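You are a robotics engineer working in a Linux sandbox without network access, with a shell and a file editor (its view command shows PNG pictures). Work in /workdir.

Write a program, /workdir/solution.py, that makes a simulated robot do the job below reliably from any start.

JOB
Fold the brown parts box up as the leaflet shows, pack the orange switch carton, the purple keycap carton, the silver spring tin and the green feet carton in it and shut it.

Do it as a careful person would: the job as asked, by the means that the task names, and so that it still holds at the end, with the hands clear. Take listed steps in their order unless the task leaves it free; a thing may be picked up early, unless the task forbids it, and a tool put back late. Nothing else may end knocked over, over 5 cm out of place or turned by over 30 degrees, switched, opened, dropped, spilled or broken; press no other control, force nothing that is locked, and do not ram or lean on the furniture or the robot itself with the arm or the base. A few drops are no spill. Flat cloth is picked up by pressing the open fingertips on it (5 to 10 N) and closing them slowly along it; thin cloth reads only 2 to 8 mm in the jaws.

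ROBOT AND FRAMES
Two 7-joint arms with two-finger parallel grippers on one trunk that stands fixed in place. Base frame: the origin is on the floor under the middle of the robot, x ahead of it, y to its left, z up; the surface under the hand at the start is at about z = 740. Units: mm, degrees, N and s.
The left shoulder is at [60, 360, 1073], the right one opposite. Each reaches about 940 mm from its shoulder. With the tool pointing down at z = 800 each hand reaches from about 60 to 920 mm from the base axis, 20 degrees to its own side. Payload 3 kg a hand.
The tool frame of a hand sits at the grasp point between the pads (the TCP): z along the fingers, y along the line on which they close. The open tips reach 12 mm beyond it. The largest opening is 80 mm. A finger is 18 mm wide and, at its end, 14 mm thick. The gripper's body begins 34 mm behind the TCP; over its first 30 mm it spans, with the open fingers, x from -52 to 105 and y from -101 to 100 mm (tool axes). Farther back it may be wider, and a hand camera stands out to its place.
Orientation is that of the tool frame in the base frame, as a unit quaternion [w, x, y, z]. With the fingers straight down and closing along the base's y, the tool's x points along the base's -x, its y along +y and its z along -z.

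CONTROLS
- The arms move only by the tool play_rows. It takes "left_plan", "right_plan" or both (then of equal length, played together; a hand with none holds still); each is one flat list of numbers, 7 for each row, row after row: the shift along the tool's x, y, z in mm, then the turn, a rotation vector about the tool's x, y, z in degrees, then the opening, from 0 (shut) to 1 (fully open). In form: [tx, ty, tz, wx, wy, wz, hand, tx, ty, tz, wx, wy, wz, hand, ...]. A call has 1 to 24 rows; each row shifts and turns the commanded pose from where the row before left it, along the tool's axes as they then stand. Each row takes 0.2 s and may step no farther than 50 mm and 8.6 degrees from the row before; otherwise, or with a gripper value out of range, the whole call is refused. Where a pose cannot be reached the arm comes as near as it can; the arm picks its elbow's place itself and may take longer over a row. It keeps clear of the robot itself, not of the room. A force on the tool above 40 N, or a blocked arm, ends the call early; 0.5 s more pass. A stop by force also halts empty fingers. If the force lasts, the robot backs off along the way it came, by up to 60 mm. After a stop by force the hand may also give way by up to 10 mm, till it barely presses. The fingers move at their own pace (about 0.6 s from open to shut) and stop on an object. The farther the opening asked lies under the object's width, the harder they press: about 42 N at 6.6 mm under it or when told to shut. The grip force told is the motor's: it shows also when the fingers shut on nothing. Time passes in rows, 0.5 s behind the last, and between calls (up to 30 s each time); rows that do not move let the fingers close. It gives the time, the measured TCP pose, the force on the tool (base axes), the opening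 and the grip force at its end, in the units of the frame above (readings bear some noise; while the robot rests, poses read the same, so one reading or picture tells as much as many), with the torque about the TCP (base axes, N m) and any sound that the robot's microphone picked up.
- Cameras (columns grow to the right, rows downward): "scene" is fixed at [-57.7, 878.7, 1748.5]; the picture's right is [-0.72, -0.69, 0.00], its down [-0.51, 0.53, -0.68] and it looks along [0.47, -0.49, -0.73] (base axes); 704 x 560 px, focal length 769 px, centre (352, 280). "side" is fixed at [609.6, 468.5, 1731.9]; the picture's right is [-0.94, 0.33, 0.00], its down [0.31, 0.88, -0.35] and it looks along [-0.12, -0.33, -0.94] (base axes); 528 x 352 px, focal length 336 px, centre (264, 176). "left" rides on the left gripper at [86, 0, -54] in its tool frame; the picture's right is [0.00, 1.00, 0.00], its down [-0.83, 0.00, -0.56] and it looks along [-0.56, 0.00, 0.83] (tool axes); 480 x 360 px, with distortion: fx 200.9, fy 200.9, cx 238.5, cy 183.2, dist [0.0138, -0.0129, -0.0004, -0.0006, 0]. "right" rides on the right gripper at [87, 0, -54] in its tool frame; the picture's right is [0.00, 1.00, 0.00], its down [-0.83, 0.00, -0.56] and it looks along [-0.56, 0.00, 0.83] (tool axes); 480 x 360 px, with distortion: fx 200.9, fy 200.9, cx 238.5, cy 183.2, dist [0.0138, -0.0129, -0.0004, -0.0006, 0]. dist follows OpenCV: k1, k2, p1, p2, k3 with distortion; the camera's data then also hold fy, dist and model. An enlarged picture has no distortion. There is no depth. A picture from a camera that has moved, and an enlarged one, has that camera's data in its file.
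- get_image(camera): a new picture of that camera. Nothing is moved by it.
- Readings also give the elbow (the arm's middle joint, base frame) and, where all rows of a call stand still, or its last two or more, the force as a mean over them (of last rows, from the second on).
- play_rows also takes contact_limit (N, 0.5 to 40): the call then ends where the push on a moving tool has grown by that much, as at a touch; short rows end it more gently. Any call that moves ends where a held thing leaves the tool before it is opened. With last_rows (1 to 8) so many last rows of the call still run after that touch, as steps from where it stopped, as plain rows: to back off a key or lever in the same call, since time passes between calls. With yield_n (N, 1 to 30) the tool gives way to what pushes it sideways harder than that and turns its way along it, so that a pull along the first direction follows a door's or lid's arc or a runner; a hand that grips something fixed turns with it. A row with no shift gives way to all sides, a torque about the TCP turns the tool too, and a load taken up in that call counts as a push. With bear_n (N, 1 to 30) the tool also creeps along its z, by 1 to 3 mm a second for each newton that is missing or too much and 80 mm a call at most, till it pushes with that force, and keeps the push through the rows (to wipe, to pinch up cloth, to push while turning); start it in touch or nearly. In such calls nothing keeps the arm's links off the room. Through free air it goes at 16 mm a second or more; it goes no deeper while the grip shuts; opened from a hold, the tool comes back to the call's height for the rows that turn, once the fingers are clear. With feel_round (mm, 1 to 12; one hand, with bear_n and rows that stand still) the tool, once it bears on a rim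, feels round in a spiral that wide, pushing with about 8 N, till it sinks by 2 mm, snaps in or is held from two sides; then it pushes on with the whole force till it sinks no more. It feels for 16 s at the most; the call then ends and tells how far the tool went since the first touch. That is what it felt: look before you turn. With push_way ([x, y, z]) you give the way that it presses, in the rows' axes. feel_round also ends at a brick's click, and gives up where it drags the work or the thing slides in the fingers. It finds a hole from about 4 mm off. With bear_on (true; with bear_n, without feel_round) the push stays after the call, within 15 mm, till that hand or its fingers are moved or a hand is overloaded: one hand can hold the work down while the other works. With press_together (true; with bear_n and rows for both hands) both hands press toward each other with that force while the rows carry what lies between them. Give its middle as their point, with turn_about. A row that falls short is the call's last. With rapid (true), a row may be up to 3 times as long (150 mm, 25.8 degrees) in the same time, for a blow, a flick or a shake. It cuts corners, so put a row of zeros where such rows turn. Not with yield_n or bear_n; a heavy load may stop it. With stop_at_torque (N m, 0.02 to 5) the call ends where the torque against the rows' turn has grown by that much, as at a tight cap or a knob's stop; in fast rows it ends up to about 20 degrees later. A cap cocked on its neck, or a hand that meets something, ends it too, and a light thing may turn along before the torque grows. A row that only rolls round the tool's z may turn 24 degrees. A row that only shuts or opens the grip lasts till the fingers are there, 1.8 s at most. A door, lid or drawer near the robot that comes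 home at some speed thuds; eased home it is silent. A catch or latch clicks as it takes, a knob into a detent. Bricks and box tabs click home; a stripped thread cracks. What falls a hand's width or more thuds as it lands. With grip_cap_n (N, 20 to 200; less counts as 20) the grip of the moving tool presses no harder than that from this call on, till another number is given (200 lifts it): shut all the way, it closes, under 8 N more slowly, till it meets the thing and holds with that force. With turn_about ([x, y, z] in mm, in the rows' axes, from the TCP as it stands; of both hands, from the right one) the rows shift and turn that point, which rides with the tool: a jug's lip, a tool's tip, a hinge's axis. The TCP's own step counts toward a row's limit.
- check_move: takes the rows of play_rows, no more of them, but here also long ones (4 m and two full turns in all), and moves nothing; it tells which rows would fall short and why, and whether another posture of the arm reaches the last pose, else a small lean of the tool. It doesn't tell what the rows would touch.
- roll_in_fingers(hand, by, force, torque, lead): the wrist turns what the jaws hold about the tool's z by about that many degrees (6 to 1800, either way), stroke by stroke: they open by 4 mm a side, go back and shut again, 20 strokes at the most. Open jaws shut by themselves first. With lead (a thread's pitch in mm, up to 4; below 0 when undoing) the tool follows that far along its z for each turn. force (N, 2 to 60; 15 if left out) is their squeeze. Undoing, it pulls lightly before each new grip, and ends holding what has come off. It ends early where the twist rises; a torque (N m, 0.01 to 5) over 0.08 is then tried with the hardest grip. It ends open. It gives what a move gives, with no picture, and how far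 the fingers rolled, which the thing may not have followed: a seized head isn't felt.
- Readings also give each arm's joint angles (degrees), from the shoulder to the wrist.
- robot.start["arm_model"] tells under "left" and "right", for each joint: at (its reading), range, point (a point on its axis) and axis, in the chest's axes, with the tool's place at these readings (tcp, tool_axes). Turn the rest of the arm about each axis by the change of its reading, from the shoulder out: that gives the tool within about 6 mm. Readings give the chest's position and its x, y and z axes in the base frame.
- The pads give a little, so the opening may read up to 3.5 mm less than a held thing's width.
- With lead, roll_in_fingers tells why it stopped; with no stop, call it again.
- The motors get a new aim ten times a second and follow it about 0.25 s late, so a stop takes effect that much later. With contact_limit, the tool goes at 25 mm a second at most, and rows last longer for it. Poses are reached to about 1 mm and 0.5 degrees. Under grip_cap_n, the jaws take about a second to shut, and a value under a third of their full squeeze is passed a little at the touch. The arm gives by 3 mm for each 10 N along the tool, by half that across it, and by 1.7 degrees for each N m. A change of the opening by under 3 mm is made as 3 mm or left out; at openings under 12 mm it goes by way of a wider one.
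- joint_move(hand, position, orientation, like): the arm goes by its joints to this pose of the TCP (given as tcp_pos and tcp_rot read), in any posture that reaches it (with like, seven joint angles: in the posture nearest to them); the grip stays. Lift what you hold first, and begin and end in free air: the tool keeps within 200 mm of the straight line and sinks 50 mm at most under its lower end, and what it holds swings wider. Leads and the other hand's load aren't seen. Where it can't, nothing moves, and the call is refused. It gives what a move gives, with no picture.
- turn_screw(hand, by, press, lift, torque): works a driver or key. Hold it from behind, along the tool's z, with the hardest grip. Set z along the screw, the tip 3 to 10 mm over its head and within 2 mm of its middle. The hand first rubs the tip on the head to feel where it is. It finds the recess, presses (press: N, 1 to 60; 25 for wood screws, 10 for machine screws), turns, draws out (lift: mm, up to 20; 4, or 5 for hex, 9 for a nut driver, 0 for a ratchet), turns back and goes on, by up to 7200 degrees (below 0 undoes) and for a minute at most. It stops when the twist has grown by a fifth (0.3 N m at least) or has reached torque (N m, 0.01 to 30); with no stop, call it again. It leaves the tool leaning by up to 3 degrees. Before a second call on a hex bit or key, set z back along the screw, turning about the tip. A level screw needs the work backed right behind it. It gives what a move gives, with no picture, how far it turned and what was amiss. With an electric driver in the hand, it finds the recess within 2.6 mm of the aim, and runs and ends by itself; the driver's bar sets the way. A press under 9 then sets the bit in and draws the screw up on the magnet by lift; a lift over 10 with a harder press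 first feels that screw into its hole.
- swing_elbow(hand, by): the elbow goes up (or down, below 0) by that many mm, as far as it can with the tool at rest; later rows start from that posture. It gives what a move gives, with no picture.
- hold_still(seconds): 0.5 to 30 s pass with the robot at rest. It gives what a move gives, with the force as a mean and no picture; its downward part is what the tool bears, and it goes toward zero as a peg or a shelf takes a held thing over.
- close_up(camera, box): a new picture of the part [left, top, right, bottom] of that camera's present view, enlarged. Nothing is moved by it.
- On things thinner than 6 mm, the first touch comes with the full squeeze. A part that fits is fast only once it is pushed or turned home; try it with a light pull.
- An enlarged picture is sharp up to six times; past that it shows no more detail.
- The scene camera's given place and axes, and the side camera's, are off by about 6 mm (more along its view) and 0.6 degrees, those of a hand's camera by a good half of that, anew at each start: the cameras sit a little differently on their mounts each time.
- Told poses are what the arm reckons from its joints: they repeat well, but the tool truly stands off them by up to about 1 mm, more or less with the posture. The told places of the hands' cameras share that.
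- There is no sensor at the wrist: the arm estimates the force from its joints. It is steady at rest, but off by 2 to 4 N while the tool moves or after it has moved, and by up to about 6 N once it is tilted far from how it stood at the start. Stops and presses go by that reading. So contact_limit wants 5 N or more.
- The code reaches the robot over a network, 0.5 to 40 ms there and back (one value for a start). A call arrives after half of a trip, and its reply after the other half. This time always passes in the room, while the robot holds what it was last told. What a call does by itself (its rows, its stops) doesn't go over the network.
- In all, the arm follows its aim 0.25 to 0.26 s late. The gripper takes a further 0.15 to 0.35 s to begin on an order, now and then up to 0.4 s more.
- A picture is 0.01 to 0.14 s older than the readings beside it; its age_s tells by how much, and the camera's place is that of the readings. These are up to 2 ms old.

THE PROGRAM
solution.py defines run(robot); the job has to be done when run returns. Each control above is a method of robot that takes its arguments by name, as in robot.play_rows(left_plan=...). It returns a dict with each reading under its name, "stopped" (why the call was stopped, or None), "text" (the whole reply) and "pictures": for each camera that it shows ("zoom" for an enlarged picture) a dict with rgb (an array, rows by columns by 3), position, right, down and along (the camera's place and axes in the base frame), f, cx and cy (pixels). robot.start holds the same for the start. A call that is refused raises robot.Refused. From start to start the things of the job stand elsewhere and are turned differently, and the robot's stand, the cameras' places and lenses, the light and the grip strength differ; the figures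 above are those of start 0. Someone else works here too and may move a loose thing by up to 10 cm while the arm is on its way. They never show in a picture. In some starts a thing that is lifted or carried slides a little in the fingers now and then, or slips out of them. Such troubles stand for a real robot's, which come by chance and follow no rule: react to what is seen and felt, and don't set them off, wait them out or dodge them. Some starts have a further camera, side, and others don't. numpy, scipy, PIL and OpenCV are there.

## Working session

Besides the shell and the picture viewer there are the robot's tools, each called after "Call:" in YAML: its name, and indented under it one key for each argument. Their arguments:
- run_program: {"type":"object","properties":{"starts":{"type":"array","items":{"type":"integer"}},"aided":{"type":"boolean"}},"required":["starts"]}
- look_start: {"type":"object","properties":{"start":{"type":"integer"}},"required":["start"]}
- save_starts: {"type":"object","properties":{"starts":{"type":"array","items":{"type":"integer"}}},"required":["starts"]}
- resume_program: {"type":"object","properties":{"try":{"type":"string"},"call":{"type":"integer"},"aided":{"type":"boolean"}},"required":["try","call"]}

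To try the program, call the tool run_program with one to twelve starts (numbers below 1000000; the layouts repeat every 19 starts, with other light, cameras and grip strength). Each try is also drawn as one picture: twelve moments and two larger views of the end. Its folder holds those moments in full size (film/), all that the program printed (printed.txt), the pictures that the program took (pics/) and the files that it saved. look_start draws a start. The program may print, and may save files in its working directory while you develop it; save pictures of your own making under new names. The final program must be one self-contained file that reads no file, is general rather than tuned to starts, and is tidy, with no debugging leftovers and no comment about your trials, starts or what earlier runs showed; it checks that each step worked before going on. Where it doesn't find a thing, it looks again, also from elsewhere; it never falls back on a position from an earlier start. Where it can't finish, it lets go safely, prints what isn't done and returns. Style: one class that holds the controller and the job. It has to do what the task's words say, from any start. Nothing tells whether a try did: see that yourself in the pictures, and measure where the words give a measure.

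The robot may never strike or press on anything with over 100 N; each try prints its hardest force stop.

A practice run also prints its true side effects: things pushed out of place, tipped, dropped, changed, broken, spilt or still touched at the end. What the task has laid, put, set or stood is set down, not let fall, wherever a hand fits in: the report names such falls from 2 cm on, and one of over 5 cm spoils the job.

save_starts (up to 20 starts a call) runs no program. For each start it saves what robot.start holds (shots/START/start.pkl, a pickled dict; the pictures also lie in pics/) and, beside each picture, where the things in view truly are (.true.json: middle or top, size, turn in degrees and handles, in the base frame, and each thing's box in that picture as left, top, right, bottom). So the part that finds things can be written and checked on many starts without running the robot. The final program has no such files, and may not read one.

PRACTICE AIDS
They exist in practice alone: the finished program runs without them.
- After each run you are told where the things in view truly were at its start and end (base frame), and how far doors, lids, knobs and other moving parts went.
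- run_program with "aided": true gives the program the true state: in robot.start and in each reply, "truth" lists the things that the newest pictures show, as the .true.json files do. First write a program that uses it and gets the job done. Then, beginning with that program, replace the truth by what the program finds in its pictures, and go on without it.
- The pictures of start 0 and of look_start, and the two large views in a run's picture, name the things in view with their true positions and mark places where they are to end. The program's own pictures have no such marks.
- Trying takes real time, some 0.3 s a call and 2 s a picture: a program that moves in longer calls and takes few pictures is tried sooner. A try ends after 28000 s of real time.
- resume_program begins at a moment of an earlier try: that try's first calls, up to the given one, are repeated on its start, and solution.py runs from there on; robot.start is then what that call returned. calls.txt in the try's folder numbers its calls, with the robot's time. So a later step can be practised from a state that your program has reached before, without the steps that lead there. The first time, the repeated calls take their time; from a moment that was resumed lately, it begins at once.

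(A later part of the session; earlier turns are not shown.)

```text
truly, at the start (base frame, mm): brown parts box middle [484.0, 248.0, 741.0], turned 44.0 degrees; orange switch carton middle [415.0, -222.0, 754.0], turned 107.0 degrees; brown parts box inside top [483.0, 250.0, 743.0], turned 44.0 degrees; purple keycap carton middle [466.0, -111.0, 753.0], turned 100.0 degrees; silver spring tin middle [490.0, -208.0, 753.0], turned 104.0 degrees; green feet carton middle [391.0, -125.0, 753.0], turned 110.0 degrees; brown parts box right front ear middle [632.0, 269.0, 741.0], turned to -0.0 degrees (shut 90.0, open 0.0); brown parts box wall top middle [563.0, 166.0, 741.0], turned to -0.0 degrees (shut 90.0, open 0.0); brown parts box front wall middle [544.0, 186.0, 741.0], turned to -0.0 degrees (shut 90.0, open 0.0); brown parts box inner wall middle [582.0, 146.0, 741.0], turned to -0.0 degrees (shut 90.0, open 0.0); brown parts box right side middle [572.0, 332.0, 741.0], turned to 0.0 degrees (shut 90.0, open 0.0); blue order tray middle [441.0, -169.0, 746.0], turned 104.0 degrees; parts box leaflet middle [886.0, 173.0, 873.0], turned -77.0 degrees; brown parts box right back ear middle [512.0, 394.0, 741.0], turned to 0.0 degrees (shut 90.0, open 0.0); brown parts box left front ear middle [458.0, 101.0, 741.0], turned to -0.0 degrees (shut 90.0, open 0.0); brown parts box back wall middle [425.0, 311.0, 741.0], turned to -0.0 degrees (shut 90.0, open 0.0)
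truly, at the end (base frame, mm): brown parts box middle [509.0, 144.0, 741.0], turned -24.0 degrees; orange switch carton middle [519.0, 169.0, 753.0], turned -24.0 degrees; brown parts box inside top [510.0, 146.0, 743.0], turned -24.0 degrees; purple keycap carton middle [501.0, 125.0, 752.0], turned 156.0 degrees; silver spring tin middle [566.0, 117.0, 752.0], turned 105.0 degrees; green feet carton middle [452.0, 170.0, 752.0], turned 66.0 degrees; brown parts box wall top middle [485.0, 91.0, 791.0], turned to 87.7 degrees (shut 90.0, open 0.0); brown parts box front wall middle [484.0, 88.0, 766.0], turned to 89.4 degrees (shut 90.0, open 0.0); brown parts box inner wall middle [487.0, 94.0, 767.0], turned to 91.5 degrees (shut 90.0, open 0.0); brown parts box lid flap middle [489.0, 99.0, 765.0], turned to 84.6 degrees (shut 90.0, open 0.0); brown parts box lid middle [512.0, 151.0, 788.0], turned to 95.0 degrees (shut 90.0, open 0.0); brown parts box right lid wing middle [596.0, 112.0, 770.0], turned to 88.6 degrees (shut 90.0, open 0.0); brown parts box right side middle [597.0, 105.0, 766.0], turned to 89.7 degrees (shut 90.0, open 0.0); brown parts box left front ear middle [424.0, 118.0, 766.0], turned to 89.6 degrees (shut 90.0, open 0.0); brown parts box left back ear middle [469.0, 226.0, 766.0], turned to 89.5 degrees (shut 90.0, open 0.0); brown parts box back wall middle [534.0, 202.0, 766.0], turned to 87.6 degrees (shut 90.0, open 0.0)
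truly, parts that move: brown parts box right front ear turns from 90 (shut) to 0 (open) degrees: -0 at the start, -9.9 to 144.7 on the way, 89.6 at the end; brown parts box wall top turns from 90 (shut) to 0 (open) degrees: -0 at the start, -0 to 93.2 on the way, 87.7 at the end; brown parts box front wall turns from 90 (shut) to 0 (open) degrees: -0 at the start, -0 to 91.1 on the way, 89.4 at the end; brown parts box inner wall turns from 90 (shut) to 0 (open) degrees: -0 at the start, -0 to 108.8 on the way, 91.5 at the end; brown parts box right side turns from 90 (shut) to 0 (open) degrees: 0 at the start, 0 to 139.3 on the way, 89.7 at the end; brown parts box right back ear turns from 90 (shut) to 0 (open) degrees: 0 at the start, -9.9 to 145.3 on the way, 90 at the end; brown parts box left front ear turns from 90 (shut) to 0 (open) degrees: -0 at the start, -10.6 to 144.4 on the way, 89.6 at the end; brown parts box back wall turns from 90 (shut) to 0 (open) degrees: -0 at the start, -1.1 to 90.5 on the way, 87.6 at the end

start 2013: the program ran to its end; ended at 969 s after 611 calls; force stops 1, the hardest at 40 N; side effects: none; picture: runs/104_start2013/film.png
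truly, at the start (base frame, mm): brown parts box middle [544.0, 266.0, 741.0], turned 169.0 degrees; orange switch carton middle [445.0, -135.0, 754.0], turned -63.0 degrees; brown parts box inside top [543.0, 265.0, 743.0], turned 169.0 degrees; purple keycap carton middle [414.0, -253.0, 753.0], turned -70.0 degrees; silver spring tin middle [374.0, -161.0, 753.0], turned -66.0 degrees; green feet carton middle [485.0, -227.0, 753.0], turned -60.0 degrees; brown parts box back wall middle [527.0, 182.0, 741.0], turned to -0.0 degrees (shut 90.0, open 0.0); brown parts box right back ear middle [408.0, 206.0, 741.0], turned to 0.0 degrees (shut 90.0, open 0.0); brown parts box right side middle [425.0, 290.0, 741.0], turned to 0.0 degrees (shut 90.0, open 0.0); brown parts box lid middle [511.0, 102.0, 741.0], turned to -0.0 degrees (shut 90.0, open 0.0); brown parts box right lid wing middle [402.0, 121.0, 741.0], turned to 0.0 degrees (shut 90.0, open 0.0); brown parts box front wall middle [561.0, 351.0, 741.0], turned to -0.0 degrees (shut 90.0, open 0.0); brown parts box right front ear middle [442.0, 376.0, 741.0], turned to -0.0 degrees (shut 90.0, open 0.0); brown parts box left back ear middle [645.0, 159.0, 741.0], turned to 0.0 degrees (shut 90.0, open 0.0); brown parts box wall top middle [566.0, 378.0, 741.0], turned to -0.0 degrees (shut 90.0, open 0.0); brown parts box left side middle [662.0, 243.0, 741.0], turned to 0.0 degrees (shut 90.0, open 0.0)
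truly, at the end (base frame, mm): brown parts box middle [502.0, 145.0, 741.0], turned -25.0 degrees; orange switch carton middle [510.0, 170.0, 753.0], turned 156.0 degrees; purple keycap carton middle [491.0, 127.0, 752.0], turned -25.0 degrees; silver spring tin middle [558.0, 119.0, 752.0], turned -65.0 degrees; green feet carton middle [443.0, 172.0, 752.0], turned -115.0 degrees; brown parts box wall top middle [478.0, 92.0, 791.0], turned to 88.1 degrees (shut 90.0, open 0.0); brown parts box front wall middle [477.0, 89.0, 766.0], turned to 89.4 degrees (shut 90.0, open 0.0); brown parts box inner wall middle [480.0, 95.0, 767.0], turned to 91.1 degrees (shut 90.0, open 0.0); brown parts box lid flap middle [481.0, 99.0, 766.0], turned to 85.5 degrees (shut 90.0, open 0.0); brown parts box lid middle [505.0, 151.0, 788.0], turned to 94.3 degrees (shut 90.0, open 0.0); brown parts box right lid wing middle [588.0, 111.0, 770.0], turned to 89.6 degrees (shut 90.0, open 0.0); brown parts box right side middle [590.0, 105.0, 766.0], turned to 89.6 degrees (shut 90.0, open 0.0); brown parts box left front ear middle [417.0, 120.0, 766.0], turned to 89.6 degrees (shut 90.0, open 0.0); brown parts box left back ear middle [464.0, 227.0, 766.0], turned to 89.4 degrees (shut 90.0, open 0.0); brown parts box back wall middle [528.0, 202.0, 766.0], turned to 88.0 degrees (shut 90.0, open 0.0); brown parts box right back ear middle [589.0, 169.0, 766.0], turned to 89.4 degrees (shut 90.0, open 0.0)
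truly, parts that move: brown parts box back wall turns from 90 (shut) to 0 (open) degrees: -0 at the start, -1.1 to 90.5 on the way, 88 at the end; brown parts box right back ear turns from 90 (shut) to 0 (open) degrees: 0 at the start, -9.2 to 146 on the way, 89.4 at the end; brown parts box right side turns from 90 (shut) to 0 (open) degrees: 0 at the start, 0 to 139 on the way, 89.6 at the end; brown parts box lid turns from 90 (shut) to 0 (open) degrees: -0 at the start, -0.5 to 94.3 on the way, 94.3 at the end; brown parts box right lid wing turns from 90 (shut) to 0 (open) degrees: 0 at the start, 0 to 152.2 on the way, 89.6 at the end; brown parts box front wall turns from 90 (shut) to 0 (open) degrees: -0 at the start, -0 to 91.1 on the way, 89.4 at the end; brown parts box right front ear turns from 90 (shut) to 0 (open) degrees: -0 at the start, -9.2 to 144.3 on the way, 89.6 at the end; brown parts box left back ear turns from 90 (shut) to 0 (open) degrees: 0 at the start, -9 to 145.3 on the way, 89.4 at the end
```

```bash
cd /workdir; ls; wc -l src/*.py; for s in 2013 2011 2007; do echo == $s; cat runs/104_start$s/printed.txt | head -40; done
```

```text
__pycache__
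b.sh
dev
dry.py
ed.py
geo.py
l1.sh
l2.sh
lg.sh
m.sh
pics
r.sh
runs
shots
solution.py
solution_102.py
src
src_backup_090
src_backup_101
st.py
st.sh
start0
t.py
tmp
tools_montage.py
topview.py
tr.py
v_tmp.py
vt.py
zm.py
  186 src/a_head.py
  176 src/b_motion.py
  299 src/c_vision.py
  147 src/d_watch.py
  418 src/e_fold.py
  154 src/f_pack.py
   89 src/g_shut.py
 1469 total
== 2013
== 2011
== 2007
```

```bash
cd /workdir; cat src/a_head.py src/b_motion.py
```

```text
"""Fold the brown parts box, pack the four parts in it and shut it.

The hand cameras find the box by fitting a jointed model of the blank to its outline. The same fit
tells after each step how far each panel stands, so a step is repeated until it is seen to be done.

Box frame: origin on the table under the middle of the floor, X along the long wall, Y toward the lid.
A pose is (TCP position, tool axes as columns, opening in mm). Lengths are in mm, angles in degrees.
"""
import itertools
from collections import namedtuple
from contextlib import suppress
from functools import partial

import cv2
import numpy as np
from scipy.ndimage import binary_dilation, binary_opening, distance_transform_edt, gaussian_filter
from scipy.optimize import minimize
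from scipy.spatial.transform import Rotation

X, Y, Z = np.eye(3)
HANDS = {'left': 1, 'right': -1}
TABLE = 740.0
CARD = 3.0
OPEN = 80.0
TIP = 12.0  # the fingertips, beyond the TCP
WRIST = 207.0  # the wrist, behind the TCP
FOREARM = 310.0  # the point behind the TCP that the arm's swing follows


def vec(*values):
    return np.array(values, float)


def other(hand):
    return 'right' if hand == 'left' else 'left'


def circle(angle):
    return vec(np.cos(np.radians(angle)), np.sin(np.radians(angle)))


def heading(azimuth):
    return vec(*circle(azimuth), 0)


def wrap(angle, middle=0):
    return (angle - middle + 180) % 360 + middle - 180


def rot(axis, angle=1.0):
    return cv2.Rodrigues(np.radians(angle) * np.asarray(axis, float))[0]


def rotvec(R):
    return np.degrees(Rotation.from_matrix(R).as_rotvec())


def tool(camera, toward=0, lean=0):
    """Fingers down, the camera at the azimuth `camera`, the body leaning to the azimuth `toward`."""
    return rot(heading(toward + 90), lean) @ rot(Z, camera) @ np.diag([1.0, -1, -1])


def tip(point, R, opening, x=0.0, y=0.0):
    """The pose that puts the spot (x, y) of the fingertips' plane at `point`."""
    return np.asarray(point, float) - R @ vec(x, y, TIP), R, opening


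def pad(point, R, opening, finger):
    """The pose that puts the pad's end of the finger at the azimuth `finger` at `point`."""
    return tip(point, R, opening, y=np.sign(R[:, 1] @ heading(finger)) * opening / 2)


def against(point, normal, R):
    """The pose in which the shut fingertips touch the card at `point` from the side `normal`."""
    corners = np.array([(x, y, 0) for x in (-8.5, 8.5) for y in (-13, 13)]) @ R.T
    return tip(point + normal * (CARD / 2 - 0.4 - (corners @ normal).min()), R, 0)


def shifted(pose, by, opening=None):
    return pose[0] + by, pose[1], pose[2] if opening is None else opening


def row(start, end):
    """The row of a plan that leads from one pose to the next."""
    (p, R, _), (q, S, opening) = start, end
    return [float(v) for v in (*(q - p) @ R, *rotvec(R.T @ S), opening / OPEN)]


def prism(outline, bottom, top):
    return np.array([(x, y, z) for z in (bottom, top) for x, y in outline], float)


def block(xs, ys, zs):
    return np.array(list(itertools.product(xs, ys, zs)), float)


def blank():
    """For each panel: its parent, a point of its crease, the azimuth it points to, its corners."""
    def strip(x0, y0, x1, y1):
        return [(-x0, y0), (x0, y0), (x1, y1), (-x1, y1)]

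    panels = {
        'floor': (None, (0, 0), 0, strip(96.5, -61.5, 96.5, 61.5)),
        'front wall': ('floor', (0, -61.5), 270, strip(96.5, -61.5, 96.5, -110.8)),
        'wall top': ('front wall', (0, -110.8), 270, strip(93, -110.8, 93, -117.5)),
        'inner wall': ('wall top', (0, -117.5), 270, strip(93.3, -117.5, 91, -163)),
        'back wall': ('floor', (0, 61.5), 90, strip(96.5, 61.5, 96.5, 110.5)),
        'lid': ('back wall', (0, 110.5), 90, strip(92, 110.5, 92, 223.5)),
        'lid flap': ('lid', (0, 223.5), 90, strip(87.6, 223.5, 76, 264.2))}
    for side, s in (('left', -1), ('right', 1)):
        half = {
            'side': ('floor', (96.5, 0), 90 - 90 * s, [(96.5, -58), (145.4, -58), (145.4, 58), (96.5, 58)]),
            'tab': ('inner wall', (53, -163), 270, [(36, -163), (70, -163), (69, -165.8), (37, -165.8)]),
            'front ear': (f'{side} side', (121, -58), 270,
                          [(98.5, -58), (143.7, -58), (143.7, -97.5), (133.5, -116.8), (98.5, -116.8)]),
            'back ear': (f'{side} side', (121, 58), 90,
                         [(98.5, 58), (143.7, 58), (143.7, 95), (133.8, 114), (98.5, 114)]),
            'lid wing': ('lid', (92, 167), 90 - 90 * s,
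                         [(92, 115.8), (106.5, 123), (119, 137), (133, 161), (133, 201.2), (92, 217.2)])}
        for name, (parent, (x, y), azimuth, outline) in half.items():
            panels[f'{side} {name}'] = parent, (s * x, y), azimuth, [(s * x, y) for x, y in outline]
    return {name: (parent, vec(*crease, CARD / 2), azimuth, prism(outline, 0, CARD))
            for name, (parent, crease, azimuth, outline) in panels.items()}


def gripper(opening):
    """The blocks that enclose a hand, in its tool frame."""
    fingers = [block((-x, x), (s * opening / 2, s * (opening / 2 + y)), z)
               for s in (-1, 1) for x, y, z in ((9, 14, (-6, TIP)), (11, 26, (-34, -6)))]
    return fingers + [block((-21, 21), (-101, 101), (-112, -34))]


PANELS = blank()
CREASES = [name for name in PANELS if name != 'floor' and 'tab' not in name]
LOCKED = {'front wall': 89.5, 'wall top': 80, 'inner wall': 99, 'left side': 89, 'right side': 89,
          'left front ear': 89.5, 'right front ear': 89.5}

# size: along the tool's x, between the fingers, height; hues: the colour's range; place and turn: in the box
Part = namedtuple('Part', 'size hues place turn')
PARTS = {'orange switch carton': Part((76, 38, 20), (-15, 42), (0, 25), 180),
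         'purple keycap carton': Part((40, 62, 19), (248, 300), (0, -21), 270),
         'silver spring tin': Part((42, 42, 18), None, (63.5, -2), 0),
         'green feet carton': Part((36, 44, 18), (70, 170), (-63, 0), 180)}


def body(name, middle, R):
    """The corners of a part, those of its top last."""
    (length, width, height), hues, *_ = PARTS[name]
    if hues:
        outline = list(itertools.product((-length / 2, length / 2), (-width / 2, width / 2)))
    else:
        outline = [width / 2 * circle(azimuth) for azimuth in range(0, 360, 20)]
    return prism(outline, -height / 2, height / 2) @ R.T + middle


def top_face(name, x, y, yaw, level=TABLE + CARD):
    """The corners of the top of a part that lies flat, which is well lit wherever it lies."""
    return np.split(body(name, vec(x, y, level + PARTS[name].size[2] / 2), rot(Z, yaw)), 2)[1]


class Role(namedtuple('Role', 'name worker camera slant y')):
    """How a side or a wing is raised: by which hand, turned which way, the other hand's slant, and at which Y."""

    @property
    def crease(self):
        return vec(PANELS[self.name][1][0], self.y, 0)

    @property
    def sign(self):
        return np.sign(self.crease[0])

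    @property
    def outward(self):
        return PANELS[self.name][2]

    @property
    def length(self):
        return 49.2 if 'side' in self.name else 40.7


class Setback(Exception):
    """A step did not go as planned and may be tried again."""


class Impasse(Exception):
    """The job cannot be finished."""


class BoxPacker:
    def __init__(self, robot):
        self.robot = robot
        self.readings = dict(robot.start)
        self.aim = {hand: self.measured(hand) for hand in HANDS}
        self.clicks = 0
        self.mount = {hand: np.zeros(6) for hand in HANDS}
        self.white = {}
        self.edge, self.leaflet = 200, 925
        self.tray = self.tray_middle = None
        self.tried = []
        self.untouched = True
        self.box = None
        self.angle = dict.fromkeys(CREASES, 0.0)
        self.locked = ()
        self.packed = set()
        self.seen = {}
        self.missed = []

    # ---------------------------------------------------------------- moving

    def call(self, control, **arguments):
        try:
            reply = getattr(self.robot, control)(**arguments)
        except self.robot.Refused as why:
            raise Setback(f'{control} was refused: {why}') from None
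        self.readings.update(reply)
        self.clicks += str(reply.get('heard')).count('click')
        return reply

    def wait(self, seconds):
        self.call('hold_still', seconds=seconds)

    def measured(self, hand):
        w, *xyz = self.readings[f'{hand}_tcp_rot']
        return (vec(*self.readings[f'{hand}_tcp_pos']), Rotation.from_quat([*xyz, w]).as_matrix(),
                float(np.clip(self.readings[f'{hand}_gripper_width'], 0, OPEN)))

    def width(self, hand):
        return self.measured(hand)[2]

    def lag(self, hand):
        """How far the hand stands off its aim, in box axes: the arm gives to what pushes it."""
        return rot(Z, -self.box[2]) @ (self.measured(hand)[0] - self.aim[hand][0])

    def force(self, hand):
        return rot(Z, -self.box[2]) @ vec(*self.readings[f'{hand}_wrist_force'])

    def resync(self, hand):
        self.aim[hand] = *self.measured(hand)[:2], self.aim[hand][2]

    def at(self, point, box=None):
        x, y, yaw = self.box if box is None else box
        return vec(x, y, TABLE) + np.asarray(point, float) @ rot(Z, yaw).T

    def to_base(self, pose, box=None):
        return self.at(pose[0], box), rot(Z, (self.box if box is None else box)[2]) @ pose[1], pose[2]

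    def to_box(self, pose):
        back = rot(Z, -self.box[2])
        return back @ (pose[0] - self.at((0, 0, 0))), back @ pose[1], pose[2]

    def play(self, ways, step=45.0, may_lose=False, may_touch=False, **options):
        """Take each hand through its base-frame poses, in rows of at most `step`."""
        stations = {}
        for hand, way in ways.items():
            stations[hand] = []
            for (p, R, _), (q, S, opening) in zip([self.aim[hand], *way], way):
                turn = rotvec(R.T @ S)
                n = int(max(np.linalg.norm(q - p) / step, np.linalg.norm(turn) / 8.3, 1e-3) + 0.9999)
                stations[hand] += [(p + (q - p) * k / n, R @ rot(turn, k / n), opening) for k in range(1, n + 1)]
        total = max(map(len, stations.values()))
        done = 0
        while done < total:
            plans = {}
            for hand, way in stations.items():
                plans[f'{hand}_plan'] = plan = []
                for k in range(done, min(done + 24, total)):
                    station = way[min(k, len(way) - 1)]
                    plan += row(self.aim[hand], station)
                    self.aim[hand] = station
            reply = self.call('play_rows', **plans, **options)
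            notes = [f'{key} {reply[key]}' for key in reply if 'out of reach' in key or 'leant on' in key]
            trouble = reply['stopped'] or ', '.join(notes)
            if not trouble:
                done += 24
                continue
            for hand in ways:
                self.resync(hand)
            if may_touch and 'as much as was asked' in trouble:
                return
            if not (may_lose and 'left the tool' in trouble):
                raise Setback(trouble)
            done += next(int(word) for word in trouble.split() if word.isdigit())

    def move(self, hand, poses, step=45.0, **options):
        """Take one hand through box-frame poses."""
        self.play({hand: [self.to_base(pose) for pose in poses]}, step, **options)

    def nudge(self, hand, by=(0, 0, 0), opening=None, step=45.0, **options):
        self.play({hand: [shifted(self.aim[hand], vec(*by), opening)]}, step, **options)

    @staticmethod
    def bearing(hand, point):
        """The distance and the azimuth of a point from the hand's shoulder."""
        x, y = point[0] - 60, point[1] - 360 * HANDS[hand]
        return np.hypot(x, y), np.degrees(np.arctan2(y, x))

    def wrist(self, hand, pose):
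        """A base-frame pose as the camera's azimuth, the lean and the wrist's roll from its mid-range."""
        point, R, _ = pose
        axis = np.cross(-Z, R[:, 2])
        lean = axis / max(np.linalg.norm(axis), 1e-9) * np.degrees(np.arccos(np.clip(-R[2, 2], -1, 1)))
        x, y, _ = rot(-lean) @ R[:, 0]
        middle = self.bearing(hand, point - FOREARM * R[:, 2])[1] + 180 - 45 * HANDS[hand]
        azimuth = wrap(np.degrees(np.arctan2(y, x)), middle)
        return azimuth, lean, azimuth - middle

    def route(self, hand, here, pose, height):
        """Poses that rise to `height` and cross over to above a base-frame pose, rolling the way the wrist can."""
        a, b = (vec(*p[:2], max(p[2], TABLE + height)) for p in (here[0], pose[0]))
        (azimuth0, lean0, _), (azimuth1, lean1, _) = self.wrist(hand, here), self.wrist(hand, pose)
        turn = abs(azimuth1 - azimuth0) + np.linalg.norm(lean1 - lean0)
        rows = int(max(np.linalg.norm(b - a) / 44, turn / 8)) + 1
        way = [(a, here[1], here[2])] if a[2] > here[0][2] + 1 else []
        for t in np.linspace(0, 1, rows + 1)[1:]:
            R = rot(lean0 + (lean1 - lean0) * t) @ tool(azimuth0 + (azimuth1 - azimuth0) * t)
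            way.append((a + (b - a) * t, R, pose[2]))
        return way

    def travel(self, goals, height=88):
        """Take hands that stand in free air over base-frame poses."""
        for hand in goals:
            if np.linalg.norm(self.measured(hand)[0] - self.aim[hand][0]) > 2.5:
                self.resync(hand)
        self.play({hand: self.route(hand, self.aim[hand], pose, height) for hand, pose in goals.items()})

    def can_play(self, moves):
        """Whether the robot could take its hands, one at a time, through these (hand, box-frame pose)."""
        here = dict(self.aim)
        plans = {hand: [] for hand in HANDS}
        for hand, pose in moves:
            way = self.route(hand, here[hand], self.to_base(pose), 0)
            for station in [way[len(way) // 2]] * (len(way) > 8) + way[-1:]:
                plans[hand] += row(here[hand], station)
                plans[other(hand)] += row(here[other(hand)], here[other(hand)])
                here[hand] = station
        reply = self.call('check_move', left_plan=plans['left'], right_plan=plans['right'])
        return not any('fall short' in key for key in reply)

    def hover(self, hand, pose, height=88):
        """Go over a box-frame pose."""
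        self.travel({hand: self.to_base(pose)}, height)

    def rise(self, hand, height=88):
        self.nudge(hand, Z * max(0, TABLE + height - self.aim[hand][0][2]))

    def settle(self, hand, pose):
        """Take the arm by its joints to a base-frame pose in free air, in its plain posture with the elbow up."""
        point, R, _ = pose
        side = HANDS[hand]
        swing = -side * self.bearing(hand, point - FOREARM * R[:, 2])[1]
        roll = side * self.wrist(hand, pose)[2] - 45
        *xyz, w = Rotation.from_matrix(R).as_quat().tolist()
        reply = self.call('joint_move', hand=hand, position=point.tolist(), orientation=[w, *xyz],
                          like=[float(swing), 10, 0, 115, 0, 60, float(roll)])
        self.aim[hand] = point, R, self.aim[hand][2]
        if reply['stopped']:
            self.resync(hand)
            raise Setback(reply['stopped'])

    def settle_arms(self):
        for hand in HANDS:
            self.settle(hand, self.aim[hand])
```

```bash
cd /workdir; cat src/e_fold.py
```

```text
    def regroup(self):
        """Let go and bring each arm to its own side in its plain posture."""
        self.let_go()
        for hand in HANDS:
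            with suppress(Setback):
                self.settle(hand, self.aside(hand))

    # ---------------------------------------------------------------- holding and moving the box

    @staticmethod
    def reach(hand, pose):
        """How far the wrist is from the shoulder in a base-frame pose; the arm is straight at 719."""
        along = pose[1][:, 2]
        back = vec(60, 360 * HANDS[hand], 1073) - pose[0] + WRIST * along
        return np.hypot(np.linalg.norm(np.cross(back, along)) - 88, back @ along)

    def strain(self, hand, pose, nearest=250):
        """How near a base-frame pose comes to the limits of the arm; over 0 it is hardly within them."""
        reach = self.reach(hand, pose)
        return max(reach - 700, nearest - reach, 3 * (abs(self.wrist(hand, pose)[2]) - 155))

    def pin(self, hand, pose):
        self.approach(hand, pose)
        self.move(hand, [shifted(pose, 4 * Z)])
        free = self.force(hand)[2]
        self.move(hand, [shifted(pose, -0.5 * Z)], 1)
        self.move(hand, [shifted(pose, -9 * Z)], 2)
        push = max(self.force(hand)[2] - free, 10)
        self.nudge(hand, -Z * np.clip(9 * (23 / push - 1), 0, 5), step=2)

    def unpin(self, hand, height=88):
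        self.nudge(hand, (self.lag(hand)[2] + 5) * Z, step=3)
        self.rise(hand, height)

    @staticmethod
    def on_side(s, tilt, y=0, lean=0, camera=270):
        """The pose that pinches the side wall at s, which stands at the angle `tilt`."""
        out, up = 25 * circle(tilt)
        return tip((s * (96.5 + out), y, CARD / 2 + up), rot(Y, s * (90 - tilt)) @ tool(camera, 90, lean), 0)

    @staticmethod
    def on_front(camera=0):
        return tip((0, -58.2, 27), tool(camera), 0)

    def pinch(self, hand, pose, thickness=CARD, opening=48, press=0):
        """Come down along the fingers round a wall, grip it and press it down by `press`."""
        back = shifted(pose, -35 * pose[1][:, 2], opening)
        self.approach(hand, back)
        self.move(hand, [back, shifted(pose, 0, opening)], 25)
        self.move(hand, [pose])
        if not max(0.6, thickness - 4) < self.width(hand) < thickness + 4:
            raise Setback('the fingers missed the card')
        if press:
            self.move(hand, [shifted(pose, -press * Z)], 1.5)

    def unpinch(self, hand, opening=40, press=0):
        if press:
            self.nudge(hand, press * Z)
        self.nudge(hand, opening=opening)
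        self.nudge(hand, -40 * self.aim[hand][1][:, 2])
        self.rise(hand)

    def is_at(self, place):
        return np.abs(self.box[:2] - place[:2]).max() < 15 and abs(wrap(self.box[2] - place[2])) < 6

    def slide(self, place, grips, thickness):
        """Slide the box toward a place by the (hand, pose) that gets it farthest, clear of leaflet and tray."""
        middle = vec(0, 45, 0)
        a, b = self.at(middle), self.at(middle, place)
        stations = []
        for t in np.linspace(0, 1, 31):
            yaw = self.box[2] + t * wrap(place[2] - self.box[2])
            box = vec(*(a + (b - a) * t - rot(Z, yaw) @ middle)[:2], yaw)
            corners = np.vstack(self.panels(box, self.angle))
            dodge = vec(min(0, self.leaflet - corners[:, 0].max()), max(0, self.tray + 12 - corners[:, 1].min()), 0)
            stations.append(box + dodge * min(1, 6 * t))

        def within_reach(grip):
            hand, pose = grip
            return list(itertools.takewhile(lambda box: self.strain(hand, self.to_base(pose, box)) < 0, stations))

        hand, pose = grip = max(grips, key=lambda grip: len(within_reach(grip)))
        way = within_reach(grip)
        if len(way) < 2:
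            raise Impasse('the box is out of reach')
        self.stand_aside(other(hand))
        self.pinch(hand, pose, thickness)
        self.play({hand: [self.to_base(shifted(pose, 3 * Z), box) for box in way]}, 15)
        self.box = way[-1]
        self.unpinch(hand, press=-3)

    def slide_by_side(self, place):
        sides = [(name, s) for name, s in (('left', -1), ('right', 1)) if self.angle[f'{name} side'] > 60]
        self.slide(place, [(hand, self.on_side(s, self.angle[f'{name} side'], camera=camera))
                           for name, s in sides for hand in (name, other(name)) for camera in (270, 90)], CARD)

    def slide_by_front(self, place):
        self.slide(place, [(hand, self.on_front(camera)) for hand in ('right', 'left') for camera in (0, 180)], 10)

    # ---------------------------------------------------------------- folding

    def stand_up(self, names):
        """Raise and crease one of these flat panels, with the hands in the roles that give them most room."""
        role = next((role for role in self.roles(names) if self.can_play(self.rehearsal(role))), None)
        if role is None:
            raise Impasse(f'the arms cannot get at the {" or the ".join(names)}')
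        self.tried.append(role)
        holder = other(role.worker)
        self.stand_aside(holder)
        self.hover(role.worker, self.waiting(role), 130)
        if self.angle[role.name] < 28:
            self.pin(holder, self.pinning(role, 68))
            self.angle[role.name] = 42
            self.lift_edge(role)
            self.unpin(holder, 30)
        self.pin(holder, self.pinning(role, 30))
        self.angle[role.name] = 81 if 'side' in role.name else 90
        self.crease(role)
        self.unpin(holder)

    def roles(self, names):
        """The ways to raise these panels, the best first. The holder can only slant while nothing stands."""
        stances = [(0, 0)]
        if max(self.angle.values()) < 60:
            stances += [(slant, y) for slant in (60, -60) for y in (0, 35, -35)]
        roles = [Role(name, worker, camera, slant, y if 'side' in name else 182) for name in names
                 for worker in HANDS for camera in (270, 90) for slant, y in stances]
        roles = [role for role in roles if not role.slant or abs(self.pinning(role, 68)[0][1]) < 40]
        return sorted(roles, key=self.room, reverse=True)

    def rehearsal(self, role):
        """The chief poses of raising a panel in order, each with its hand."""
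        worker, holder = role.worker, other(role.worker)
        moves = [(holder, self.to_box(self.aside(holder))), (worker, shifted(self.waiting(role), 118 * Z))]
        if self.angle[role.name] < 28:
            clear = shifted(self.on_edge(role, role.length + 45, 0), 76 * Z)
            moves += [(holder, shifted(self.pinning(role, 68), 70 * Z)), (holder, self.pinning(role, 68)),
                      (worker, clear), (worker, self.on_edge(role, role.length + 6, 0)),
                      (worker, self.on_edge(role, 0, 45, 6, 44)), (worker, clear)]
        return moves + [(holder, self.pinning(role, 30)), (worker, shifted(self.beside(role, 10), 56 * Z)),
                        (worker, self.beside(role)), (worker, self.on_face(role, 160)),
                        (worker, shifted(self.on_face(role, 75), 40 * Z))]

    def room(self, role):
        """How well a role suits: arms apart and well within their limits, a free table, not tried in vain."""
        moves = [(hand, self.to_base(pose)) for hand, pose in self.rehearsal(role)]
        last = dict(moves[:-1])
        arms = [np.linspace((60, 360 * side), (last[hand][0] - WRIST * last[hand][1][:, 2])[:2], 20)
                for hand, side in HANDS.items()]
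        apart = np.linalg.norm(arms[0][:, None] - arms[1], axis=2).min()
        strain = max(self.strain(hand, pose, 330) for hand, pose in moves)
        landing = self.at(self.on_edge(role, role.length + 60, 0)[0])
        crowded = max(0, self.edge + 10 - landing[0], self.tray + 15 - landing[1], landing[0] + 60 - self.leaflet)
        repeats = sum(1 + (tried[:2] == role[:2]) + (tried == role) for tried in self.tried if tried.name == role.name)
        cramped = 3 * max(0, 50 - apart) + 3 * max(0, strain) + 0.1 * max(strain, -100) + 10 * crowded
        skew = 0.3 * abs(role.slant) + 0.3 * abs(role.y) + 0.1 * abs(self.wrist(*moves[1])[2])
        return apart + 2 * self.angle[role.name] - cramped - skew - 25 * repeats

    def waiting(self, role):
        camera = role.camera if self.angle[role.name] < 28 else role.outward
        return tip((role.sign * 195, role.y, 0), tool(camera), OPEN)

    @staticmethod
    def pinning(role, x):
        """The pose in which the holder's fingertips touch the flat card, x from its middle on the far side."""
        away = role.outward + 180 + role.slant
        y = min(role.y, 170) if x < 50 else role.y
        x, lean = (62, 21) if role.slant else (x, 15)
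        spot = vec(-role.sign * x, y + 42 * heading(away)[1], CARD + 8.5 * circle(lean)[1])
        return tip(spot, tool(away, away, lean), 48)

    @staticmethod
    def on_edge(role, out, up, lean=2.5, opening=OPEN):
        """The pose in which the worker's outer pad is so far out from the panel's crease and so high."""
        spot = role.crease + vec(role.sign * out, 0, up)
        return pad(spot, tool(role.camera, role.outward, lean), opening, role.outward)

    @staticmethod
    def on_face(role, angle):
        """The pose in which the worker's shut fingers push on the outside of the panel at this angle."""
        out, (c, n) = heading(role.outward), circle(angle)
        spot = role.crease + vec(0, 4, CARD / 2) + (37 if 'side' in role.name else 31) * (c * out + n * Z)
        return against(spot, n * out - c * Z, tool(role.outward, role.outward, 15))

    @staticmethod
    def beside(role, off=0):
        """The pose in which the worker's shut fingers stand just under the edge of the half-raised panel."""
        spot = role.crease + vec(role.sign * (role.length + 2 + off), 4, CARD / 2 + 0.4 * role.length)
        return against(spot, heading(role.outward), tool(role.outward, role.outward, 15))

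    def lift_edge(self, role):
        """Press a pad against the edge of a flat panel and carry the edge up round its crease, twice."""
        hand, s, length, at = role.worker, role.sign, role.length, partial(self.on_edge, role)

        def arc(radius, angles, **how):
            return [at(radius * circle(a)[0], table + radius * circle(a)[1], **how) for a in angles]

        self.hover(hand, at(length + 45, 0))
        self.move(hand, [at(length + 6, 15), at(length + 6, 5)])
        self.move(hand, [at(length + 6, -1.5)], 1)
        table = self.lag(hand)[2] - 1.5
        radius = length - 4.5
        self.move(hand, [at(length + 6, table - 1), at(radius, table - 1)], 1)
        radius -= np.clip(1.3 * (4.8 - s * self.lag(hand)[0]), 0, 4)
        self.move(hand, [at(radius, table + up) for up in (-1, -1, 1, 3)] + arc(radius, range(8, 41, 4)), 5)
        narrow = {'lean': 6, 'opening': 44}
        self.move(hand, [at(length + 7, 30)] + [at(length + 7, up, **narrow) for up in (30, 30, 8)], 8)
        radius = length - 5.5
        self.move(hand, [at(length + 6, table + 3, **narrow)], 3)
        for _ in range(4):
            self.move(hand, [at(radius, table + 3, **narrow)], 2)
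            if s * self.lag(hand)[0] > 1.2:
                break
            self.box[:2] = self.at(-2 * s * X)[:2]
        self.move(hand, arc(radius, range(8, 81, 4), **narrow), 3)
        self.wait(4)
        self.move(hand, arc(radius + 3, (70, 60, 50), **narrow) + [at(length + 5, 0.7 * length, **narrow)], 8)
        self.hover(hand, at(length + 45, 0, opening=0))

    def crease(self, role):
        """Push a raised panel well past upright and hold it there, so that it springs back to upright."""
        hand, peak = role.worker, 140 if 'side' in role.name else 154
        self.hover(hand, self.beside(role, 10))
        self.move(hand, [shifted(self.beside(role, 10), 25 * Z), self.beside(role)])
        self.move(hand, [self.on_face(role, angle) for angle in np.linspace(38, peak, 16)], 6)
        self.wait(7)
        self.move(hand, [self.on_face(role, angle) for angle in np.linspace(peak, 75, 10)], 10)
        self.rise(hand)

    def fold_ears(self, side):
        """Pinch each ear of a side and turn it in round its crease, while the other hand holds the other side."""
        s, holder = -HANDS[side], other(side)
        c, n = circle(83)
        up, inward = vec(s * c, 0, n), vec(-s * n, 0, c)

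        def at(t, angle, opening=0, back=0):
            along = t * Y * circle(angle)[0] + inward * circle(angle)[1]
            R = np.column_stack([-along, np.cross(up, along), -up])
            return tip(vec(s * 96.5, t * 58, CARD / 2) + 39 * along + (32 + back) * up, R, opening)

        self.pinch(holder, self.on_side(-s, 77), press=3)
        for t, name in ((-1, f'{side} front ear'), (1, f'{side} back ear')):
            start = self.angle[name]
            if start < 65:
                self.pinch(side, at(t, start), opening=32)
                self.angle[name] = 85
                self.move(side, [at(t, a) for a in np.linspace(start, 145, 19)[1:]])
                self.wait(8)
                self.move(side, [at(t, a) for a in np.linspace(145, 85, 9)[1:]])
                self.unpinch(side, 28)
        self.unpinch(holder, press=3)

    def start_front_wall(self):
        """Tip the box over its front crease for a while, so that the front wall stands up a little after."""
        pose = self.on_side(1, 88, lean=20)
        crease = PANELS['front wall'][1]
        way = [(crease + rot(X, a) @ (pose[0] - crease), rot(X, a) @ pose[1], 0) for a in np.linspace(0, 59, 13)]
        self.pinch('right', pose)
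        self.angle['front wall'] = 30
        self.move('right', way[1:], 20)
        self.wait(8)
        self.move('right', way[-2::-1], 20)
        self.unpinch('right')

    @staticmethod
    def astride(y, z, opening, lean=0):
        """The pose with a finger on each side of the front wall and the inner pad's end at (y, z)."""
        return pad((50, y, z), tool(0, 270, lean), opening, 90)

    def rolling(self, total, wall, off=0, opening=None):
        """The pose in which a pad bears on the inner wall when the three front creases add up to `total`."""
        def way(angle):
            return circle(180 - angle)

        radius = np.interp(total, [28, 60, 100, 130, 160, 190, 215, 270], [26, 33, 36, 32, 31, 34, 39, 41])
        lean, normal = np.interp(total, [190, 250], [25, 0]), -way(total + 90)
        y, z = (vec(-61.5, 1.5) + 49.3 * way(wall) + 6.7 * way((wall + total) / 2) + radius * way(total)
                + normal * (off + 1.5 + max(0, -13.5 * circle(lean) @ normal)))
        return self.astride(y, z, opening or (48 if total < 190 else min(48, (y + 65) / circle(lean)[0])), lean)

    def way_to_roll(self):
        """The poses that lead to where rolling begins, and the front wall's angle and the creases' total there.

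        An inner wall that already hangs over would drag the ears along, so then the outer finger first stands it up.
        """
        wall, hook = self.angle['front wall'], self.angle['wall top'] + self.angle['inner wall']
        if wall + hook < 55:
            return [self.astride(y, 32, 48, 25) for y in (-180, -160)], 28, 28
        if hook < 88:
            return [self.rolling(wall + hook, wall, off, 68) for off in (25, 12, 3)], wall, wall + hook
        out, up = 49.3 * circle(wall)
        spots = [(-69.5 - out, up - 10, OPEN)] + [(-64.5, 38, opening) for opening in range(80, 47, -4)]
        return [pad((50, y, z), tool(0, 270, 25), opening, 270) for y, z, opening in spots], 89, 190

    def lock_front_wall(self):
        """Roll front wall, wall top and inner wall over the ears with one finger, then press the tabs home."""
        entry, wall, bent = self.way_to_roll()
        totals = np.arange(max(bent, 40), 246, 5)
        upright = np.clip(bent + 2 * (89 - wall), bent + 10, max(200, bent + 20))
        walls = 89 - (89 - wall) * np.clip((upright - totals) / (upright - bent), 0, 1) ** 1.35
        self.pinch('left', self.on_side(-1, 88, y=10, lean=30), press=3)
        self.approach('right', entry[0], 88 if bent < 55 else 100)
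        self.angle.update(LOCKED)
        self.move('right', entry, 45 if bent < 55 else 10)
        self.move('right', list(map(self.rolling, totals, walls)), 5, may_lose=True)
        if any(self.press_tabs() for _ in range(3)):
            self.locked = LOCKED
            self.move('right', [self.astride(-44, 14, 28)], 4, may_lose=True)
        else:
            self.move('right', [self.rolling(total, 89, 12, OPEN) for total in range(245, 184, -15)], 8, may_lose=True)
        self.unpinch('left', press=3)
        self.hover('left', self.to_box(self.lookout('left')))
        self.rise('right')

    def press_tabs(self):
        """Squeeze the double wall upright, ease the grip so that the pads can slide, and bear down on its top.

        The hand rises while it squeezes, which keeps the tabs from digging into the floor.
        """
        self.clicks = 0
        self.move('right', [self.astride(-40, 11, 26)] * 4, 3, may_lose=True)
        for z in range(12, 28, 3):
            self.move('right', [self.astride(-58, z, 0)] * 5, 3, may_lose=True)
            if self.width('right') < 11:
                break
        else:
            return False
        self.wait(1)
        eased = max(0, min(self.width('right'), 9.4) - 1.3)
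        self.nudge('right', opening=eased, may_lose=True)
        self.move('right', [shifted(self.astride(-58, 4, 0), 0, eased)], 1.5, may_lose=True)
        for _ in range(8):
            self.nudge('right', -2 * Z, step=1, may_lose=True)
            if self.force('right')[2] > 26:
                break
        return self.clicks > 0

    @staticmethod
    def on_lid(back, lid, along=113):
        """The point so far along the lid when back wall and lid are folded by these angles."""
        return vec(0, *(vec(61.5, 1.5) + 49 * circle(back) + along * circle(back + lid)))

    def crease_flap(self):
        """Tip the box so that the flap is in the air, take it between the fingers and turn it over."""
        grip, nose = self.on_front(), vec(0, -63, 0)

        def tipped(t, point):
            return nose + rot(X, 50 * t) @ (point - nose) + 75 * min(1, 1.3 * t) * Z

        def carry(t):
            return tipped(t, grip[0]), rot(X, 50 * t) @ grip[1], 0

        def bite(t, lid, flap, opening=0, back=0, span=161):
            crease = tipped(t, vec(-45, 61.5, 1.5)) + span * vec(0, *circle(lid))
            return tip(crease + (24 + back) * vec(0, *circle(flap)), tool(180, 90, 90 - flap), opening)

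        lid = 47.5 + self.angle['back wall'] + 0.7 * self.angle['lid']
        flap = 47 + sum(self.angle[name] for name in ('back wall', 'lid', 'lid flap'))
        self.stand_aside('left')
        self.pinch('right', grip, 10, 40)
        self.angle.update({'back wall': 11, 'lid': 7, 'lid flap': 60})
        self.move('right', [carry(t) for t in np.linspace(0, 1, 12)[1:]], 20)
        way = np.linspace(1, 0, 14)[1:]
        self.hover('left', bite(1, lid, flap, OPEN, 70, 162), 330)
        self.move('left', [bite(1, lid, flap, OPEN, back, 162) for back in (70, 0)], 20)
        self.move('left', [bite(1, lid, flap, span=162)])
        if self.width('left') < 0.6:
            self.move('left', [bite(1, lid, flap, OPEN, back, 162) for back in (0, 0, 0, 70)])
            self.stand_aside('left')
            self.move('right', [carry(t) for t in way], 20)
            raise Setback('the fingers missed the flap')
        self.play({'right': [self.to_base(carry(t)) for t in way],
                   'left': [self.to_base(bite(t, 62 + (lid - 62) * t, 90 + (flap - 90) * t)) for t in way]}, 48)
        self.wait(4)
        self.move('left', [bite(0, a, np.interp(a, [8, 25], [115, 90])) for a in np.linspace(58, 8, 14)])
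        self.wait(5)
        self.move('left', [bite(0, a, np.interp(a, [8, 16], [115, 80])) for a in np.linspace(9, 16, 6)])
        self.unpinch('left')
        self.unpinch('right')

    def seat_tabs(self):
        """Press on the inner edge of the wall top over both tabs, which every grip on that wall draws up a little."""
        self.stand_aside('left')
        self.pin('right', tip((0, -50.5, 51), tool(270), OPEN))
        self.wait(3)
        if self.lag('right')[2] < 6:
            raise Setback('the fingers missed the wall top')
        self.angle.update({'wall top': 90, 'inner wall': 89.5})
        self.unpin('right')

    def fold(self):
        def standing(*names, least):
            return lambda: all(self.angle[name] > least for name in names)

        def bring(place, slide):
            self.achieve('slide the box into place', lambda: self.is_at(place), lambda: slide(place))

        sides = ['left side', 'right side']
        place = vec(min(max(490, self.edge + 175), self.leaflet - 265), max(200, self.tray + 180), -90)
        self.achieve('raise a side', lambda: max(self.angle[name] for name in sides) > 70,
                     lambda: self.stand_up(sides), 6)
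        for name in sides:
            bring(place, self.slide_by_side)
            self.achieve(f'raise the {name}', standing(name, least=70), lambda: self.stand_up([name]))
        for side in HANDS:
            bring(place, self.slide_by_side)
            self.achieve(f'fold the {side} ears in', standing(f'{side} front ear', f'{side} back ear', least=64),
                         lambda: self.fold_ears(side))
        self.achieve('start the front wall', standing('front wall', least=22), self.start_front_wall)
        bring(place, self.slide_by_side)
        self.achieve('lock the front wall', lambda: self.locked, self.lock_front_wall)
        for name in ('left lid wing', 'right lid wing'):
            bring(vec(max(455, self.edge + 85), max(180, self.tray + 175), -90), self.slide_by_front)
            self.achieve(f'raise the {name}', standing(name, least=84), lambda: self.stand_up([name]))
        bring(vec(max(500, self.edge + 140), max(150, self.tray + 135), -25), self.slide_by_front)
        self.achieve('crease the flap', standing('lid flap', least=40), self.crease_flap)
        self.achieve('seat the tabs', standing('wall top', least=85), self.seat_tabs)
```

```bash
cd /workdir; for s in 2013 2011 2007; do echo == $s; ls runs/104_start$s | head -20 | tr '\n' ' '; echo; wc -l runs/104_start$s/log.txt; grep -n ": \|ERR\|OFF\|MOVED" runs/104_start$s/log.txt | cut -c1-250 | head -30; done
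```

```text
== 2013
calls.txt film film.png log.txt pics printed.txt s105.pkl s148.pkl s18.pkl s181.pkl s214.pkl s230.pkl s265.pkl s282.pkl s324.pkl s366.pkl s383.pkl s409.pkl s425.pkl s44.pkl 
30 runs/104_start2013/log.txt
5:#33 raise a side: stopped in row 2 (left hand): the force on the tool passed its limit at 40 N (the readings are from after the stop); the commanded pose is now the measured one
15:#253   OFF r press_tabs [ 1.7  1.1 14.2] 0.7
24:#494 pack the silver spring tin: the silver spring tin has moved
26:#543 MOVED green  [ 485. -227.  753.] [ 430. -201.  753.] -61.0 0
28:#543 pack the green feet carton: the green feet carton has moved
== 2011
calls.txt film film.png log.txt pics printed.txt s121.pkl s154.pkl s18.pkl s187.pkl s203.pkl s219.pkl s235.pkl s268.pkl s285.pkl s327.pkl s369.pkl s386.pkl s412.pkl s428.pkl 
21 runs/104_start2011/log.txt
== 2007
calls.txt film film.png log.txt pics printed.txt s124.pkl s157.pkl s18.pkl s190.pkl s206.pkl s240.pkl s257.pkl s299.pkl s342.pkl s359.pkl s385.pkl s401.pkl s421.pkl s450.pkl 
24 runs/104_start2007/log.txt
11:#228   OFF r press_tabs [ 1.1  1.8 14.6] 0.6
14:#286   OFF r pin [ 1.7  1.9 14.1] 0.2
20:#412 MOVED orange [ 589. -192.  754.] [ 562. -177.  754.] -153.0 0
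22:#412 pack the orange switch carton: the orange switch carton has moved
```

```bash
cd /workdir; cat runs/104_start2013/log.txt | cut -c1-260; python3 tr.py 104_start2013 18 45
```

```text
#18 v8 survey [543,267,168] 
#18 table 290.0 880.0 -65 [ 415. -205.]
#28   lift r rs 90 60 35
#33 KEY [('stops so far', '1, the hardest at 40 N')]
#33 raise a side: stopped in row 2 (left hand): the force on the tool passed its limit at 40 N (the readings are from after the stop); the commanded pose is now the measured one
#44 v12 ras [545,267,169] 
#88 v16 ras [545,269,169]  ls=0/82
#105 v20 stbip [488,200,270]  ls=82
#115   lift r rs 270 0 0
#148 v24 rtrs [489,200,270]  rs=82
#181 v28 ftlei [489,201,270]  lfe=85 lbe=85
#214 v32 ftrei [489,201,270]  rfe=84 rbe=86
#230 v36 stfw [489,204,270]  fw=26
#250 HEARD click, click
#253   OFF r press_tabs [ 1.7  1.1 14.2] 0.7
#265 v40 ltfw [489,203,269]  fw=26/90 wt=86/80 iw=94/99 ls=89 rs=89
#282 v44 stbip [454,179,270]  fw=89
#324 v48 rtllw [456,180,269]  llw=91
#366 v52 rtrlw [457,180,270]  rlw=90/96
#383 v56 stbip [499,151,334] 
#409 v60 ctf [499,150,334]  lid=13 lf=59
#425 v64 stt [498,151,334]  bw=7
#494   part sil v86 NONE [-1.7 -0.4 -0.  -0.6] 
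#494 pack the silver spring tin: the silver spring tin has moved
#514   part sil v92 NONE [-1.1 -0.7 -0.   0.8] 
#543 MOVED green  [ 485. -227.  753.] [ 430. -201.  753.] -61.0 0
#543   part gre v101 NONE [ 54.6 -25.2   0.1  -0.9] 
#543 pack the green feet carton: the green feet carton has moved
#611 v116 stl [501,145,335]  bw=7/88 lid=94/89 lf=86
#611 The box is folded, packed and shut.
#18 settle joint_moveTraceback (most recent call last):
  File "/workdir/tr.py", line 25, in <module>
    print(line(c))
          ~~~~^^^
  File "/workdir/tr.py", line 17, in line
    s+=f" {h[0]}{len(c['args'][h+'_plan'])//7} {t.round()} lag{B@(np.array(r[h+'_tcp_pos'])-p)} w{r[h+'_gripper_width']} F{(B@np.array(r[h+'_wrist_force'])).round()}"
                                                                           ~^^^^^^^^^^^^^^
KeyError: 'left_tcp_pos'
```

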